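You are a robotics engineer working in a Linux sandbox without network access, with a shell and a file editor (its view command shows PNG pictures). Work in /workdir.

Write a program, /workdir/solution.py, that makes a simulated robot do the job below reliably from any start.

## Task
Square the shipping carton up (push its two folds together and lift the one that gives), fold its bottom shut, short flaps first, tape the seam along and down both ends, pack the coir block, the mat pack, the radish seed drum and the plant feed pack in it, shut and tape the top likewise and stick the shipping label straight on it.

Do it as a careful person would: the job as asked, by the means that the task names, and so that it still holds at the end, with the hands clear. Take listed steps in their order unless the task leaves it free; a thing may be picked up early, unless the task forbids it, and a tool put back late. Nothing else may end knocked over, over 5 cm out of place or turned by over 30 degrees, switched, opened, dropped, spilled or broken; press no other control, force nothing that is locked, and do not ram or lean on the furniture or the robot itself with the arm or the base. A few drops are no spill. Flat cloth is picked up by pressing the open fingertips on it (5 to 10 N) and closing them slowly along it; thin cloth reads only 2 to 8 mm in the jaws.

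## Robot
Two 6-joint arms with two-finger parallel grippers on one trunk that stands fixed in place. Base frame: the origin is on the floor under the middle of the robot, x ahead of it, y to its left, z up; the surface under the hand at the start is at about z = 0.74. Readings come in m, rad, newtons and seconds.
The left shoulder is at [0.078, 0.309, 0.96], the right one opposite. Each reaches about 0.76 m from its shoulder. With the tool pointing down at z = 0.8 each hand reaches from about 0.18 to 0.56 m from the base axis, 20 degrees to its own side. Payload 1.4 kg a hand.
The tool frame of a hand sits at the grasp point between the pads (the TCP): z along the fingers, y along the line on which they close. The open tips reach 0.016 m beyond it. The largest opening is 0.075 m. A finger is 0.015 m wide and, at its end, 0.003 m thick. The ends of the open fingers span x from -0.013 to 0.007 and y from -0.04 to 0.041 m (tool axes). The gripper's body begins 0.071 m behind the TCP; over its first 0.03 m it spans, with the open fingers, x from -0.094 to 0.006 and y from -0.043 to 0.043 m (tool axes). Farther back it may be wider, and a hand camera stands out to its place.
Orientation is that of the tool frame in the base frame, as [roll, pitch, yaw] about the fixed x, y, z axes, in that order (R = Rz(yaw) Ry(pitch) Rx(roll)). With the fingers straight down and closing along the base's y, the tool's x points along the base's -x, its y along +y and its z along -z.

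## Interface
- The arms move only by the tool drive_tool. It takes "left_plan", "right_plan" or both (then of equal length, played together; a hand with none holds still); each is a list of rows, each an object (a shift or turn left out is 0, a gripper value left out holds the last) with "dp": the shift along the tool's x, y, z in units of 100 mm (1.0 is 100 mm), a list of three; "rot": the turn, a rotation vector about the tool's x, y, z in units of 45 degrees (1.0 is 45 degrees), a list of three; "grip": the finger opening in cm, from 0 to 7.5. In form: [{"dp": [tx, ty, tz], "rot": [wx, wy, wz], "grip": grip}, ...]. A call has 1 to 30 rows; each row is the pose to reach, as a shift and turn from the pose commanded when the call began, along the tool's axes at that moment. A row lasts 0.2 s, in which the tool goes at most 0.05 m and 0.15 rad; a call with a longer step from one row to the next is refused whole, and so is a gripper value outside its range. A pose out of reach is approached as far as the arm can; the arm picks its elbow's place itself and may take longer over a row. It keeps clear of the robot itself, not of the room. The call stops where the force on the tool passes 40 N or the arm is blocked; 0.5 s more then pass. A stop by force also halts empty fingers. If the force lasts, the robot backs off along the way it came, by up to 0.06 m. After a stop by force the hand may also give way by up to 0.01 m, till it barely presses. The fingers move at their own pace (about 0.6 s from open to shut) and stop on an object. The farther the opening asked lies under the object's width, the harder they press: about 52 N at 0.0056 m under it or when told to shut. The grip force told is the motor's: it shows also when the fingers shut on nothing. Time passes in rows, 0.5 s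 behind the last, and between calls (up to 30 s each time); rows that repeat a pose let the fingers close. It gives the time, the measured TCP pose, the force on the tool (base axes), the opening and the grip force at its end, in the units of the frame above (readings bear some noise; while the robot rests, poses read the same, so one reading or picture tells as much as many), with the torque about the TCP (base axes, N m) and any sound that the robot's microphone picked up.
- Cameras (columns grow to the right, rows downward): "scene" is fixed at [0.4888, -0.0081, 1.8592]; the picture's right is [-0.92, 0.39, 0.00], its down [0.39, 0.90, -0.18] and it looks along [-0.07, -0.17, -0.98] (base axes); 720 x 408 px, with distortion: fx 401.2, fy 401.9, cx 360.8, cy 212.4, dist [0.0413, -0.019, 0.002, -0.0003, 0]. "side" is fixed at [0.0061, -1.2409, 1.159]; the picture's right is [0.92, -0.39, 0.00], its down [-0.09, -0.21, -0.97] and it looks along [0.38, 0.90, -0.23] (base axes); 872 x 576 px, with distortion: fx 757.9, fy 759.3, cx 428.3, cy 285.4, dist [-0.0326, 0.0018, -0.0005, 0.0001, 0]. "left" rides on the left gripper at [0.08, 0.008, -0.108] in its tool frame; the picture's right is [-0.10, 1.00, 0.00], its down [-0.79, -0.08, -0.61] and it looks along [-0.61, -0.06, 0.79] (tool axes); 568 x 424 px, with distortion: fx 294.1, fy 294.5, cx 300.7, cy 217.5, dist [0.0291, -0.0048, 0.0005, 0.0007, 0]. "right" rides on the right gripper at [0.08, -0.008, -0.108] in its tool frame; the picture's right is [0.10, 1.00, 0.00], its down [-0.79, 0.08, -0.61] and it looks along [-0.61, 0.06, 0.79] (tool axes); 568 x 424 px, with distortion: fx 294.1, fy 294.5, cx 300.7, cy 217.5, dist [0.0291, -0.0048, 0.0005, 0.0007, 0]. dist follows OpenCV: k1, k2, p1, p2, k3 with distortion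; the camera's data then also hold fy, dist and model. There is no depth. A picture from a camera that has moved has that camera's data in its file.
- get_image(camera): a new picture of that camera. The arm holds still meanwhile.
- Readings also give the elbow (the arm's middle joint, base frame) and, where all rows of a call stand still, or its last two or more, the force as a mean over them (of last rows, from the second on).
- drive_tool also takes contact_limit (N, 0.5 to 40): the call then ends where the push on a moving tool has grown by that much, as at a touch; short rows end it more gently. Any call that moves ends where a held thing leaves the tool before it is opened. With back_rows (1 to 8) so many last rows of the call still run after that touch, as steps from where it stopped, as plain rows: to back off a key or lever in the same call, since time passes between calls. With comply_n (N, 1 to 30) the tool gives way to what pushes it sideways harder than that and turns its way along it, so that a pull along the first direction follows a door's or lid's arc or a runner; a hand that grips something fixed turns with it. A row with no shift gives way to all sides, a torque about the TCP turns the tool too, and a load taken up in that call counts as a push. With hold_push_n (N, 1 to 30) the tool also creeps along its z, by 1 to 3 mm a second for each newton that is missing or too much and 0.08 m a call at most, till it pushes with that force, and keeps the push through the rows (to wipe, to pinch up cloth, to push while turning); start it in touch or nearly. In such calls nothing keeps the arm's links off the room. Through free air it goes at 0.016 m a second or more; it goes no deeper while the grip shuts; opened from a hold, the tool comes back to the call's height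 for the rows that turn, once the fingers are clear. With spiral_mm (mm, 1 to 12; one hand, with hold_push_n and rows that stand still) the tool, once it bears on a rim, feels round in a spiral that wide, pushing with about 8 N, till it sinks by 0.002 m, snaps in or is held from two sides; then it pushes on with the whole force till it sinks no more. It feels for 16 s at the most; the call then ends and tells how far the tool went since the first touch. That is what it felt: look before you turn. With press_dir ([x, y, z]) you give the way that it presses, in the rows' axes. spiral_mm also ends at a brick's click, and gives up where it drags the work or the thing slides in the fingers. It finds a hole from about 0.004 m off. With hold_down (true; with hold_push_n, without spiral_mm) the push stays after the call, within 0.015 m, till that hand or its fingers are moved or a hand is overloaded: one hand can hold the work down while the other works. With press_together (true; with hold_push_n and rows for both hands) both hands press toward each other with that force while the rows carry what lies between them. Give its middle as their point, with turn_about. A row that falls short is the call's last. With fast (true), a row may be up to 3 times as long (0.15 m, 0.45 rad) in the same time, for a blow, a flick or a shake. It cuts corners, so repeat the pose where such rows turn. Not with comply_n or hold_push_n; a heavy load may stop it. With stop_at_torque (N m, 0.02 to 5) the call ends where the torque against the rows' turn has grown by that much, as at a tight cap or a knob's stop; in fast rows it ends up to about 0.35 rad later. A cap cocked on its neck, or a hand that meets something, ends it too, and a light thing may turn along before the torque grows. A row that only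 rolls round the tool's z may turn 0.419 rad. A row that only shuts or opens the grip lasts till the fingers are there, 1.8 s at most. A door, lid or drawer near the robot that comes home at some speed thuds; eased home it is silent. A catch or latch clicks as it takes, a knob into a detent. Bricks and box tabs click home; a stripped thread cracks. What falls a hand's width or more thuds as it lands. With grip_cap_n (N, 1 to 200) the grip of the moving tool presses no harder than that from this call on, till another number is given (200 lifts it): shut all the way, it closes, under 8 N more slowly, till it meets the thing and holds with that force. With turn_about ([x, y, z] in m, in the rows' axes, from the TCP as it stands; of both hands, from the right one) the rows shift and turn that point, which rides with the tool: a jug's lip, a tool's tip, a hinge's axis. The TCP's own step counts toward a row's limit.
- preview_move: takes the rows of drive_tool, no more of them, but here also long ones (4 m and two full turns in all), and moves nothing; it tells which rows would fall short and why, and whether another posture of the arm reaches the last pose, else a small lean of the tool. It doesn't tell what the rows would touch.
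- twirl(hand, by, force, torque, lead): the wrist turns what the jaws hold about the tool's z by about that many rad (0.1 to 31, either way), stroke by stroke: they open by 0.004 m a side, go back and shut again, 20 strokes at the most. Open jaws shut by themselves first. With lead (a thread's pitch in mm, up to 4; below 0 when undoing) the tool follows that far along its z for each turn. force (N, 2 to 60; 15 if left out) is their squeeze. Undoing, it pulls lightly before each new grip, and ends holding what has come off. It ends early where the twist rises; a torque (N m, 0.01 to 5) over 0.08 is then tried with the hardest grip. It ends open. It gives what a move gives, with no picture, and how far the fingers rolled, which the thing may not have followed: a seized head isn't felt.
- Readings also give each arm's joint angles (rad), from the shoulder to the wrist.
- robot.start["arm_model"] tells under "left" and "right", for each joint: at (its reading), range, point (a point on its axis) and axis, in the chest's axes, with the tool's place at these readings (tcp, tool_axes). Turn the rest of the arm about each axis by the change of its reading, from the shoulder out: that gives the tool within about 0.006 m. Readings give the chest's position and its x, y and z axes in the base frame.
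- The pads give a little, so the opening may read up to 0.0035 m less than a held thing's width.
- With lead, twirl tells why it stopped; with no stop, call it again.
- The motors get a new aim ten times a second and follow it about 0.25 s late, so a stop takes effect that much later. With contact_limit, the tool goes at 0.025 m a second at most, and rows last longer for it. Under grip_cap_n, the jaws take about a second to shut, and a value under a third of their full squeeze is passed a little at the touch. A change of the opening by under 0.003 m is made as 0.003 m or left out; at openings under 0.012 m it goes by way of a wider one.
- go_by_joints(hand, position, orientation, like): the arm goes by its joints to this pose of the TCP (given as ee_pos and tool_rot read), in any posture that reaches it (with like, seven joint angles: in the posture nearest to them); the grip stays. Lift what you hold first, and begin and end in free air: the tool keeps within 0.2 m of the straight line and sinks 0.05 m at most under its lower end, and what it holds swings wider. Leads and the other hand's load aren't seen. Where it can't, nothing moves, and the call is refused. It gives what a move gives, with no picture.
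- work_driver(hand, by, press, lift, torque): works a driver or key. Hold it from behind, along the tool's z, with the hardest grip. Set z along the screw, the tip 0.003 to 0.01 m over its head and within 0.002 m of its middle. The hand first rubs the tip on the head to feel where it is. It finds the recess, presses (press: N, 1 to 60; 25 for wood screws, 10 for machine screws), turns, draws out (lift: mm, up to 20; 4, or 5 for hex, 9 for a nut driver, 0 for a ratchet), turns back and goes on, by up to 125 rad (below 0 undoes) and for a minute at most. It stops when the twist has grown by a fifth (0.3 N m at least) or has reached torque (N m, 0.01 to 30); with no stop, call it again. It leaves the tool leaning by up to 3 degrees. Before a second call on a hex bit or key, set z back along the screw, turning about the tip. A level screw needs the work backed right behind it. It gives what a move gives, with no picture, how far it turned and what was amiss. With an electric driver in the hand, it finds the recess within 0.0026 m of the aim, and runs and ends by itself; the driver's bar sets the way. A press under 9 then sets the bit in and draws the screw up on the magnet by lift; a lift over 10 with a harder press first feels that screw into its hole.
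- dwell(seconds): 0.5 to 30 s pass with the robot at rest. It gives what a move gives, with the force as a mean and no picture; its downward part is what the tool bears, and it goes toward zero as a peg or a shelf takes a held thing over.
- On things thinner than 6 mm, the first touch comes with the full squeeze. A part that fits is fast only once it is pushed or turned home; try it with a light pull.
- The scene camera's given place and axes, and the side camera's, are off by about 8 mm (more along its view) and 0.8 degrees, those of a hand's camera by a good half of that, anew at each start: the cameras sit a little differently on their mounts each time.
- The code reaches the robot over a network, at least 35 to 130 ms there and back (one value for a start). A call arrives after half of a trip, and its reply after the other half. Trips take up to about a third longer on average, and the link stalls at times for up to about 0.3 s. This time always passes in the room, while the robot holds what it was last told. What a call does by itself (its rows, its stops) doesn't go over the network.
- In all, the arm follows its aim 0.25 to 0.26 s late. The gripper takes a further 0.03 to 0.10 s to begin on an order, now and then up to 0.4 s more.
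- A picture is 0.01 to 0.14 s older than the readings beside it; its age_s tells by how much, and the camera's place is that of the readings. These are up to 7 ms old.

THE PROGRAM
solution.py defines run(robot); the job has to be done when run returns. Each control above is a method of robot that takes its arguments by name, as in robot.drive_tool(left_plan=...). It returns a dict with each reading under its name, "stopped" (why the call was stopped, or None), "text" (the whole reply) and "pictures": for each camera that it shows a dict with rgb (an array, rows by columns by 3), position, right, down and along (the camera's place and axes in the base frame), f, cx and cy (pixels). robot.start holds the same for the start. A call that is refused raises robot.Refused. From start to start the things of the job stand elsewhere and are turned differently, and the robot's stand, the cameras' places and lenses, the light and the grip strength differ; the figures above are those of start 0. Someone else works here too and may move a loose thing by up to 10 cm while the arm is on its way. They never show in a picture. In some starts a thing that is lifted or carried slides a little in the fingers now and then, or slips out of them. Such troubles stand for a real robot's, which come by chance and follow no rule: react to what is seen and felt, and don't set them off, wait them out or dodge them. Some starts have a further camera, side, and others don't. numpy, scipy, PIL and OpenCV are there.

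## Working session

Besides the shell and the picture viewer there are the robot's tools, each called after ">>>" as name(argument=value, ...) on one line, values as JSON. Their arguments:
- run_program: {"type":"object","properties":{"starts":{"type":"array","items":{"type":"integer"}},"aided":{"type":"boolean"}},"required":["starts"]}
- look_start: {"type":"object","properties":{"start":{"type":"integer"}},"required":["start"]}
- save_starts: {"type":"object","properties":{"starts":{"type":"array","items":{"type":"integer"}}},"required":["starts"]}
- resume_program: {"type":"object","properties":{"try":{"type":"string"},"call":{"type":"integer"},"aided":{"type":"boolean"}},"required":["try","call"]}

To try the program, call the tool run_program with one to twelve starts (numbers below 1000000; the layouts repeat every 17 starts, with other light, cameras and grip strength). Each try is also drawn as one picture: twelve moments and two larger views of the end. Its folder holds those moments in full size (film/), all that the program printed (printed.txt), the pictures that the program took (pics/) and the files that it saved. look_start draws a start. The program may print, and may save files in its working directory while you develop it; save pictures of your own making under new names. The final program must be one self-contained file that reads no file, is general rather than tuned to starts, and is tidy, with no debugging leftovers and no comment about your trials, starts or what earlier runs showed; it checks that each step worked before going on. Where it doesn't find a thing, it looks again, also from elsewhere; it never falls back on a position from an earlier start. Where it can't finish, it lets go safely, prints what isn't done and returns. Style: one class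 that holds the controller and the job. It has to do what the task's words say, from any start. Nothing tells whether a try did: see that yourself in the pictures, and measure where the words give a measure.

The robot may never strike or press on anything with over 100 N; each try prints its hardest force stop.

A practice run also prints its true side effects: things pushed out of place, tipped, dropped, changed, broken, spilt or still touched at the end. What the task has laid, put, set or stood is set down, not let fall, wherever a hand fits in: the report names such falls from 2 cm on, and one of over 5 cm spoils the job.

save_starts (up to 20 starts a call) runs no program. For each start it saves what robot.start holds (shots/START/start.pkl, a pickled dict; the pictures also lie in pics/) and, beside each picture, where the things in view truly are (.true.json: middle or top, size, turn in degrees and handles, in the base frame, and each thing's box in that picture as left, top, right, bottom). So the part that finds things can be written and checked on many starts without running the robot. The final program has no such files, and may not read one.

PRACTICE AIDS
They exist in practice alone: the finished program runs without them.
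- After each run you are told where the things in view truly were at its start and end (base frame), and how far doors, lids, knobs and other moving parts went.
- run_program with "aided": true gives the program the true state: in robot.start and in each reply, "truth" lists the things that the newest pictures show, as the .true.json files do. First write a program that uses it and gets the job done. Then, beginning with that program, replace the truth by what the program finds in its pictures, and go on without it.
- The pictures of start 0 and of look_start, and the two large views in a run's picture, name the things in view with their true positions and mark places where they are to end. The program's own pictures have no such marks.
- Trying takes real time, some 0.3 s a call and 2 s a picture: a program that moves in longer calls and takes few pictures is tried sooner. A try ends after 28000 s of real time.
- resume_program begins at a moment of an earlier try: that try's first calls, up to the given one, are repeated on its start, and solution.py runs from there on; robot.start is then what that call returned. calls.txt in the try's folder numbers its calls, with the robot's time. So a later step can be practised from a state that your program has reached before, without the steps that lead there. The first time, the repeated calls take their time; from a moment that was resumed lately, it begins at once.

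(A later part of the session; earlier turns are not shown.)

```bash
cd /workdir; cat > b.py <<'E'
from off import *
s=mark('087_start5',marks('087_start5')[-1]); print(s.things['gun'].p,heading(s.things['gun'].R[:,0]),s.T['green tape gun']['centre'],s.T['green tape gun']['yaw'],s.T['green tape gun']['tilt'])
V=[load(f) for f in views('087_start23') if 448<=int(f.split('view')[1][:4])<=454]; s=V[-1][0]; vs=[v for _,v in V]
print([v.camera for v in vs]); M=[m for m in marks('087_start23') if m<440]; before=mark('087_start23',M[-1]).things['carton']
ims=[]
for v in vs:
    B=placed(carton_plates(before).values(),before.p,before.R); w,l,n=outline(v,B); ims.append(dots(masked(v),project(v,spots(B,w,l))))
mont(ims+[cv2.imread(sorted(glob.glob('runs/087_start5/film/*.*g'))[11])[...,::-1]],2,480)
for R in ((24,14,8,5,3),(50,35,24,14,8,5,3),(70,50,50,35,24,14,8,5,3)):
    t=time.time(); f=s.fit_carton(vs,before,R); print(R,f.score,f.p,time.time()-t)
E
python3 b.py; cat src/70_tape.py | head -120
```

```text
[ 0.69  -0.322  0.774] 130.57350082406066 [0.618, -0.265, 0.773] 130.0 0
['left', 'right', 'scene']
(24, 14, 8, 5, 3) 0.6502145922746781 [ 0.448 -0.036  0.847] 0.12269282341003418
(50, 35, 24, 14, 8, 5, 3) 0.6488222698072805 [ 0.448 -0.036  0.847] 0.1787099838256836
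(70, 50, 50, 35, 24, 14, 8, 5, 3) 0.6509635974304069 [ 0.448 -0.036  0.847] 0.24086618423461914

    # ------------------------------------------------------------ taping

    def take_gun(self, grasp):
        gun = self.things["gun"]
        self.travel(right=self.raised("right", Way(gun.p + gun.R @ grasp.p, gun.R @ grasp.R, 0.06), 0.06))
        gun = self.confirm("gun", "right")
        way = Way(gun.p + gun.R @ grasp.p, gun.R @ grasp.R)
        self.move(0.06, right=way)
        self.grasp("right", "gun", grasp, 0.022)
        self.gun_home = self.gun_home or gun
        self.bear_gun(grasp)
        self.move(0.08, right=self.raised("right", way, 0.05))

    def bear_gun(self, grasp):
        arm = self.arms["right"]
        arm.held = np.c_[(GUN_BALLS[:, :3] - grasp.p) @ grasp.R, GUN_BALLS[:, 3]]
        arm.weight, arm.weight_at, arm.contact = 4.6, (vec(0.11, 0.015, 0) - grasp.p) @ grasp.R, (ROLLER - grasp.p) @ grasp.R

    def plain_grasp(self, *guns):
        """A grasp of the gun's handle from behind that serves at all these places."""
        tilt = np.arange(0, 66, 5)
        R = np.array([gun.R for gun in guns]) @ leaning(0, tilt[:, None], 0)
        best = self.rate("right", np.array([gun.p + 0.015 * gun.R[:, 0] for gun in guns]), R, 0.06, (tilt / 50) ** 2,
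                         ("table",), ("gun", "arm", *GOODS), spare=0.2)[0]
        return Way(0.015 * X, leaning(0, tilt[best.index], 0))

    def plan_parking(self):
        """A place for the gun, clear of the work, where the hand can take it from the roller's side. It may lie there already."""
        gun = self.things["gun"]
        self.zones.pop("gun", None)
        x, y, yaw = grid(np.arange(0.1, 0.6, 0.02), np.arange(-0.8, -0.2, 0.02), range(-40, 120, 10))
        p, R = np.vstack([gun.p, np.c_[x, y, 0 * x + gun.p[2]]]), np.vstack([[gun.R], rot(Z, yaw)])
        q, room = true_inverse(p + R @ WORKING_GRASP.p, R @ WORKING_GRASP.R, "right", self.arms["right"].error)
        keep = np.flatnonzero((room > 0.06) & (q[:, 5] > 0))
        p, R = p[keep], R[keep]
        centres, radii = p[:, None] + GUN_BALLS[:, :3] @ np.swapaxes(R, 1, 2), GUN_BALLS[:, 3]
        gap = (self.free_room(centres, ("gun", *GOODS)) - radii).min(1)
        crowd = sum((norm(centres - self.things[name].p) < 0.1).any(1) for name in GOODS if name in self.things)
        cost = 6 * np.maximum(1 - gap / 0.025, 0) ** 2 + 0.3 * crowd + 3 * norm(p - gun.p + 0.1 * (R - gun.R)[..., 0]) + 4 * (keep > 0)
        best = self.rate("right", (p + R @ WORKING_GRASP.p)[:, None], (R @ WORKING_GRASP.R)[:, None], 0.06, cost,
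                         ("table",), ("gun", "carton", "arm", *GOODS))[0]
        log('   park', keep[best.index] > 0, p[best.index], heading(R[best.index, :, 0]), gap[best.index], best.room, best.gap)
        place = changed(gun, p=p[best.index], R=R[best.index]) if keep[best.index] else gun
        self.zones["gun"] = Record(boxes=solid(place), balls=vec(*[(*at.p + 0.03 * at.R[:, 0], 0.04) for at in (gun, place)]))
        return place

    def shift_gun(self, place):
        self.take_gun(self.plain_grasp(self.things["gun"], place))
        self.put_down("right", place)

    def gun_at(self, point, lean, push=ZERO):
        """The hand's pose that has the roller's axis at a point in the lid's axes and the handle leaning ahead."""
        lid = self.lid()
        R = lid.R @ rot(Y, -lean) @ np.column_stack([-Z, X, -Y]) @ WORKING_GRASP.R
        return Way(lid.at(*point) - self.roller_arm(R, lid.R @ push), R, None, lid.R @ push)

    def guide_gun(self, speed, *ways):
        """Moves the gun, while the left hand holds the carton down and pushes it back against the roller."""
        hold = self.aim("left")
        self.move(speed, right=list(ways), left=[hold._replace(push=vec(*-0.45 * way.push[:2], hold.push[2])) for way in ways])

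    def roller_arm(self, R, push):
        """From the tool to the roller. The gun yields in the fingers as it pushes."""
        arm = R @ self.arms["right"].contact
        return arm - np.cross(np.cross(arm, push), arm) / GRASP_STIFFNESS

    def roller(self):
        lid, pose = self.lid(), self.pose("right")
        return (pose.p + self.roller_arm(pose.R, self.arms["right"].push) - lid.p) @ lid.R

    def correct_roller(self, error):
        """Notes that the roller lies so far, in the lid's axes, from where the grasp should have put it."""
        self.arms["right"].contact = self.arms["right"].contact + self.lid().R @ error @ self.pose("right").R

    def sight_roller(self):
        """Shows the roller to the left hand's camera, which looks along the seam, to learn where it truly is."""
        if self.rehearsal:
            return
        empty, lid = self.look("left"), self.lid()
        self.travel(right=self.gun_at((0.145, 0, 0.06), 12))
        self.settle("right")
        change = np.subtract(*(tints(cv2.GaussianBlur(view.rgb, (3, 3), 0.8)) for view in (self.look("left"), empty)))
        y, z = np.mgrid[-60:61, -50:26] / 1000
        pixels = project(empty, lid.p + (self.roller() + np.dstack([0 * y, y, z])) @ lid.R.T)
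        roller = np.pad(np.ones((51, 10)), ((8, 8), (9, 0)))
        new = sample(np.minimum(norm(change * np.float32((0.8, 2, 2))), 1) * empty.open, pixels)
        score = cv2.filter2D(new, -1, roller / roller.sum() - (1 - roller) / (1 - roller).sum())
        error = vec(0, y.flat[score.argmax()], z.flat[score.argmax()] + ROLLER_RADIUS)
        log('   check roller', error, score.max())
        if score.max() < 0.3 or norm(error) > 0.035:
            raise Trouble("the roller is not where it should be")
        self.correct_roller(error)

    def roller_miss(self, at, trust=0.004):
        """How far the pressing roller is from a point of its track. It rests on the card, so a miss in that way is an error of the readings."""
        point, _, inward, _ = tape_track(at)
        if not self.rehearsal:
            self.correct_roller(np.clip((point - self.roller()) @ inward, -trust, trust) * inward)
        miss = point - self.roller()
        if abs(miss @ inward) > 0.015:
            raise Trouble("the roller has left its track")
        return miss - (miss @ inward) * inward

    def land_roller(self, start, at):
        """Lifts the roller and sets it down lightly elsewhere on its track. Pressed round a corner, the soft arm would jump off."""
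        point, _, inward, lean = tape_track(at)
        self.guide_gun(0.06, *[self.gun_at(p - 0.011 * way, leans) for p, _, way, leans in map(tape_track, np.linspace(start, at, 6))])
        for _ in range(3):
            miss = point - self.roller()
            log('   hover', miss)
            if norm(miss - (miss @ inward) * inward) < 0.004:
                break
            self.settle("right")
        self.guide_gun(0.04, self.gun_at(point + 0.008 * inward, lean, 1.8 * inward))
        log('   landed', self.roller())
        self.roller_miss(at, 0.01)

    def roll_tape(self, at, until):
        """Presses the roller along a straight part of its track; harder, if the tape is not heard to unroll. Tells all that was heard."""
```

View /workdir/v/a.png

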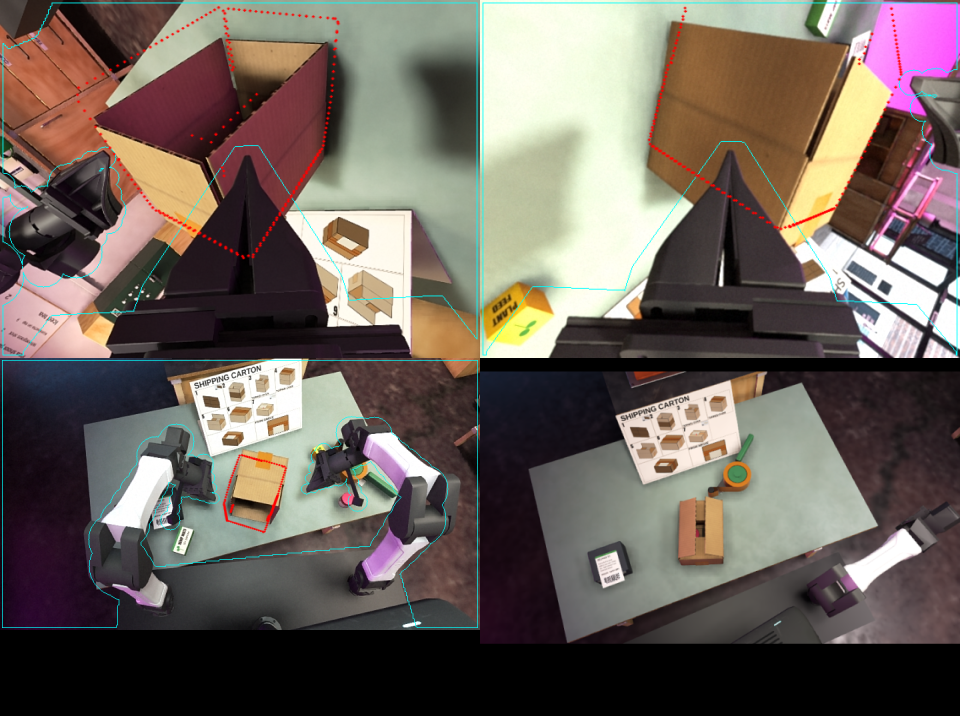

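```bash
cd /workdir; ./S 087_start23 | grep -v "   =" | awk '/onto its bottom/{f=1} f' | head -16 | cut -c1-120; awk '/>> tipping the carton onto its bottom/{n++} n>=2&&n<=4' runs/087_start23/log.txt | grep -A1 -E "g0 R .*g7|^turn" | grep -v "^--" | sed -E 's/^ +box/ #/; s/ [bt]:[-0-9,]+//g; s/^ ([0-9]+) [0-9]+s/\1/; s/0\.([0-9])/.\1/g; s/, /,/g' | tr '\n' '~' | sed 's/~ #/ #/g' | tr '~' '\n' | cut -c1-150 | head -17; grep -h "^turn" runs/08[17]*/log.txt | awk '{print $2,$3,$4}' | sort | uniq -c | tr '\n' ';'
```

```text
>> tipping the carton onto its bottom
   confirm 0.57/315 at 421,-28,845 y-37 w88 90,90,90,90 2,0,0,3 err 1,-1,-1 max 4
   guesses [0.58, 0.65, 0.57, 0.65]
   carton 0.65/466 at 448,-36,847 y-32 w89 90,90,90,90 1,0,-1,3 err 2,1,0 max 4
>> tipping the carton onto its bottom
   confirm 0.57/296 at 447,-37,845 y-32 w89 90,90,90,90 1,0,-1,4 err 1,0,-1 max 4
   guesses [0.1, 0.1, 0.55, 0.3]
   carton 0.55/458 at 523,-82,793 y143 w89 90,90,90,90 6,-3,-2,0 err 15,-8,-89 max 160
>> standing the carton top up at -90 degrees
   confirm 0.06/139 at 527,-89,791 y144 w89 90,90,90,90 5,-3,-2,0 err 18,15,-91 max 162
TROUBLE the carton has moved carry_carton:1406 confirm:1258
   guesses [0.24, 0.24, 0.06, 0.06]
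   carton 0.24/495 at 527,-103,791 y138 w89 90,90,90,90 0,-2,0,1 err 15,-3,-91 max 162
TROUBLE the carton is not to be made out observe:1241 find_carton:1230
   guesses [0.14, 0.14, 0.47, 0.47]
   carton 0.47/516 at 524,-113,796 y150 w90 90,90,90,90 7,-2,-5,3 err -14,11,-51 max 157
turn [65] [20] [15] 1.867 1.227
454 L 470,81,848 e-1,0,-3 r0 F-12,-1,4 g0
461 L 473,80,852 e2,-1,0 r1 F-3,-1,2 g0 R 400,-147,851 e3,-2,3 r1 F-1,0,-5 g75
462 L 465,56,851 e2,-1,0 r2 F16,14,-3 g0 R 402,-118,855 e-3,3,7 r3 F-11,-19,7 g75 # w88 [.424,-.109,.846] y68 t88
463 L 458,55,886 e-1,-3,5 r1 F-9,8,2 g0 R 387,-115,875 e-7,4,-3 r2 F-10,-8,1 g75 # w88 [.439,-.117,.846] y68 t88
464 L 442,41,828 e-17,-16,2 r4 F-14,4,4 g0 R 405,-116,835 e18,0,13 r6 F-4,-8,7 g75 # w88 [.478,-.137,.846] y60 t87
465 L 436,27,808 e-23,-29,5 r5 F-12,2,4 g0 R 398,-111,802 e11,6,2 r4 F2,-2,4 g75 # w88 [.49,-.155,.846] y54 t88
466 L 459,49,807 e-1,-8,3 r1 F-9,-2,2 g0 R 392,-117,798 e5,-1,-2 r2 F0,1,2 g75 # w88 [.491,-.156,.846] y53 t88
467 L 470,80,804 e0,0,1 r0 F-10,-2,3 g0 R 374,-140,798 e-3,0,-2 r1 F2,4,-6 g75
468 R 356,-180,952 e1,1,0 r1 F0,0,-5 g0
      1 [50] [10] [30];      2 [55] [15] [10];      1 [60] [10] [15];      2 [60] [15] [15];      4 [60] [15] [20];      2 [60] [20] [20];      3 [65] [10] [15];      7 [65] [15] [15];      1 [65] [15] [20];      3 [65] [20] [15];      1 [65] [20] [20];      2 [70] [10] [15];      1 [70] [15] [25];
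```

```bash
cd /workdir && ls && wc -l src/*.py && cat mk && cat fin
```

```text
L
Q
S
__pycache__
a.py
all21
b.py
base.py
bx
c.py
col.py
ctl.py
det.py
dev.py
dry.py
drycls.py
ed.py
feas.py
fin
j1.py
j2.py
j3.py
j4.py
j5.py
last
lib.py
mk
mont.py
new.py
off.py
old
pics
rs
runs
scenes.pk
shots
show
solution.py
src
st.py
st_gun.py
st_t1.py
start0
stop.py
tl
v
viz.py
x1.py
   218 src/00_geometry.py
    85 src/10_shapes.py
   135 src/20_vision.py
   153 src/25_looks.py
   353 src/30_control.py
   122 src/40_look.py
   206 src/50_find.py
   301 src/60_carton.py
   179 src/70_tape.py
   158 src/75_goods.py
    78 src/78_label.py
   178 src/80_job.py
     4 src/90_run.py
  2170 total
#!/bin/bash
# mk STARTS|- job files : builds the dev solution.py and dry-runs it
cd /workdir; cat src/[0-8]*.py > lib.py; cat lib.py dev.py ${@:2} > solution.py; [ $1 = - ] && python3 -m py_compile solution.py || ./dry.py $1 2>&1 | tail -${TAIL:-6}
#!/bin/bash
# builds the final solution.py
cd /workdir; cat src/*.py | grep -vE '^\s*(log\(|self\.pic\(|self\.lab\(|self\.mark\()' > solution.py; python3 -m py_compile solution.py; wc solution.py
```

```bash
cd /workdir && cat src/80_job.py src/90_run.py
```

```text
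    # ------------------------------------------------------------ the job

    def squaring_steps(self, goal):
        while not np.allclose(np.c_[goal.p, goal.R], np.c_[self.things["carton"].p, self.things["carton"].R]):
            self.lay_out(goal)
        self.square_up()
        self.carry_carton(-1, self.work.spot, -90)

    def closing_steps(self, work):
        self.note("carton", Record(kind="carton", angle=88, flaps={}, p=vec(*work.spot, self.table_z + HEIGHT / 2 + FLAP), R=rot(Z, -90) @ rot(X, -90)))
        for end in (-1, 1):
            self.fold_flaps()
            self.carry_carton(end, work.spot, work.yaw)
            if norm(self.things["carton"].p[:2] - work.spot) > 0.01:
                raise Trouble("the carton cannot be turned there")
            self.fold_flaps()
            self.stow("right")
            self.bear_gun(WORKING_GRASP)
            self.hold_flaps()
            self.tape_seam()
            self.unload("right")
            if end < 0:
                self.tumble(work)
                self.tumble(work)
                self.carry_carton(1, work.spot, -90)
        gun = self.things["gun"]
        gaps = [box_distance(gun.p + GUN_BALLS[:, :3] @ gun.R.T, box) - GUN_BALLS[:, 3] for box in solid(self.things["carton"])]
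        self.rehearsal.gap = min(self.rehearsal.gap, np.min(gaps) - 0.015)

    def plan_work(self):
        """Chooses where and how turned the carton is to be closed, by going through the steps in thought."""
        choices = sorted(product((0.425, 0.41, 0.44), np.arange(-0.21, 0.1, 0.03), (0, -5, 5)),
                         key=lambda c: abs(c[0] - 0.425) + abs(c[1] + 0.025) + abs(c[2]) / 250)
        self.zones["work"] = best = cheapest(lambda work: self.rehearse(Packer.closing_steps, work),
                                             [Record(spot=vec(x, y), yaw=min(-21 + 100 * y, -22) + turn) for x, y, turn in choices], 1.5)
        self.work = best.choice
        log('   work', self.work.spot, self.work.yaw, best.cost, best.room, best.gap, best.apart, best.why)

    def plan_squaring(self):
        """Chooses where to square the carton: where it lies if that will do, else as near there as may be."""
        carton = self.things["carton"]

        def effort(goal):
            return norm(goal.p - carton.p) / 0.2 + abs(wrap(heading(goal.R[:, 0]) - heading(carton.R[:, 0]))) / 60

        goals = [changed(carton, p=vec(x, side * y, carton.p[2]), R=rot(Z, side * yaw))
                 for x, y, yaw, side in product((0.34, 0.37, 0.4, 0.43, 0.46), np.arange(0, 0.3, 0.04), range(80, 121, 10), (-1, 1))]
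        goals = [goal for goal in goals if all(self.inside_table(goal.p + np.outer((-0.22, 0, 0.22), goal.R[:, 0])) > (0.03, 0.07, 0.03))]
        goals = sorted((goal for goal in goals if effort(goal) > 0.2 and carton.angle < 5), key=effort)[:200]
        self.zones["squaring"] = best = cheapest(lambda goal: self.rehearse(Packer.squaring_steps, goal, effort(goal) / 2), [carton] + goals,
                                                 1 + 1.5 * self.tries["sliding the flat carton"])
        log('   squaring', best.choice.p, heading(best.choice.R[:, 0]), effort(best.choice), best.cost, best.room, best.gap, best.apart, best.why)
        return best.choice

    def tape(self):
        """Presses the long flaps down and tapes the seam."""
        self.take_gun(WORKING_GRASP)
        self.hold_flaps()
        if self.tape_seam():
            self.taped.add(self.lid().end)
        self.stow("left", outward=20)
        self.put_down("right", self.arms["right"].load.thing)

    def next_step(self):
        """What has to be done now, going by what was last seen: its name, the method and its arguments."""
        carton, gun, end = self.things["carton"], self.things["gun"], 1 if self.taped else -1
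        part = "top" if end > 0 else "bottom"

        def angles(walls):
            return [carton.flaps.get((wall, end), 0) for wall in walls]

        def folded(walls):
            return min(angles(walls)) > (35 if walls is LONG else 66)

        if len(self.taped) < 2:
            self.zones.pop("squaring", None)
            unsquared = abs(carton.R[2, 2]) > 0.5 and carton.angle < 68
            goal = self.plan_squaring() if unsquared else carton
            parking = self.plan_parking()
            for name in self.in_the_way():
                return f"moving the {name} aside", self.relocate, name
            if parking is not gun:
                return "laying the tape gun ready", self.shift_gun, parking
            if goal is not carton:
                return "sliding the flat carton", self.lay_out, goal
            if unsquared:
                return "squaring the carton", self.square_up, self.tries["squaring the carton"] % 3 != 1
            if end * carton.R[2, 1] < 0.5 and abs(carton.R[2, 2]) < 0.5:
                task = f"tipping the carton onto its {'end' if abs(carton.R[2, 1]) > 0.5 else 'bottom'}"
                return task, self.tumble, self.work, 90, (0, 4, -4, 7, -7)[self.tries[task] % 5]
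            yaw = self.work.yaw if folded(SHORT) else -90
            astray = norm(carton.p[:2] - self.work.spot) / 0.012 + abs(wrap(heading(carton.R[:, 0]) - yaw, 180)) / 6
            if folded(LONG) and astray > 4:
                return "setting the carton straight", self.tumble, self.work, 0
            if end * carton.R[2, 1] < 0.5 or astray > (2.5 if folded(SHORT) and not folded(LONG) else 4):
                return f"standing the carton {part} up at {yaw:.0f} degrees", self.carry_carton, end, self.work.spot, yaw
            if max(angles(LONG)) > 7 + 2 * self.tries[f"opening the {part}"] and min(angles(SHORT)) < 15:
                return f"opening the {part}", self.spread_flaps
            for name in SLOTS:
                if end > 0 and name in self.things:
                    self.zones.clear()
                    return f"packing the {name}", self.pack, name
            if not folded(LONG):
                return f"folding the {part}'s {'long' if folded(SHORT) else 'short'} flaps", self.fold_flaps
            return f"taping the {part}", self.tape
        if norm(gun.p - self.gun_home.p) > 0.02 or gun.R[:, 0] @ self.gun_home.R[:, 0] < cos(8):
            return "putting the tape gun back", self.shift_gun, self.gun_home
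        if not self.label:
            return "sticking the label on", self.stick_label
        return None

    def recover(self):
        """After a step has gone wrong: puts back what is still held, lets go of the carton and backs away."""
        for hand, arm in sorted(self.arms.items(), key=lambda item: not item[1].load):
            pose = self.pose(hand)
            if arm.load and self.gap(hand) < arm.load.width - 0.012:
                self.missed = arm.load.thing.kind
                self.fallen.add(self.missed)
                self.release(hand, changed(arm.load.thing, p=vec(*pose.p[:2], arm.load.thing.p[2])), 0.03)
            with suppress(Trouble):
                self.move(0.06, **{one: self.pose(one) for one in ([hand] if arm.load else SIDE)})
                if not arm.load:
                    self.unload(hand)
                    self.set_grip(hand, max(self.gap(hand), 0.015))
                self.move(0.06, **{hand: self.raised(hand, pose, 0.04)})
            if not arm.in_step:
                self.resync(hand)
            if arm.load:
                self.put_down(hand, arm.load.thing)
        self.stow(*sorted(SIDE, key=lambda hand: -self.aim(hand).p[2]), outward=20)

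    def do_job(self):
        try:
            self.persist("surveying the table", self.survey)
            self.mark('cal')
            self.plan_work()
            self.work_on()
            print("The carton is packed, taped and labelled.")
        except Trouble as trouble:
            left = {"the bottom": -1 not in self.taped, **{f"packing the {name}": name not in self.packed for name in GOODS},
                    "the top": 1 not in self.taped, "the label": not self.label}
            print(f"Stopped, because {trouble}. Not done: {', '.join(filter(left.get, left))}.")
            log('EXC', trouble, self.where(trouble))
        self.attempt("clearing the hands", self.stow, *SIDE)

    def persist(self, task, *step):
        if not any(self.attempt(task, *step) for _ in range(3)):
            raise Trouble(f"{task} does not work")

    def attempt(self, task, method, *arguments):
        """Does one step; tells whether it went through without trouble."""
        try:
            method(*arguments)
            return True
        except Trouble as trouble:
            print(f"While {task}: {trouble}.")
            log('TROUBLE', trouble, self.where(trouble))
        for _ in range(3):
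            self.seed += 1
            with suppress(Trouble):
                self.recover()
                break
        return False

    def work_on(self):
        while step := self.next_step():
            task, before = step[0], self.things["carton"]
            self.tries[task] += 1
            if self.tries[task] > 7:
                raise Trouble(f"{task} does not work")
            log('>>', task)
            self.attempt(*step)
            self.persist("looking at the carton", self.observe, before)
            if self.missed:
                self.persist(f"looking for the {self.missed}", self.hunt, self.missed)
                self.missed = None
            self.mark(task)


def run(robot):
    Packer(robot).do_job()
```

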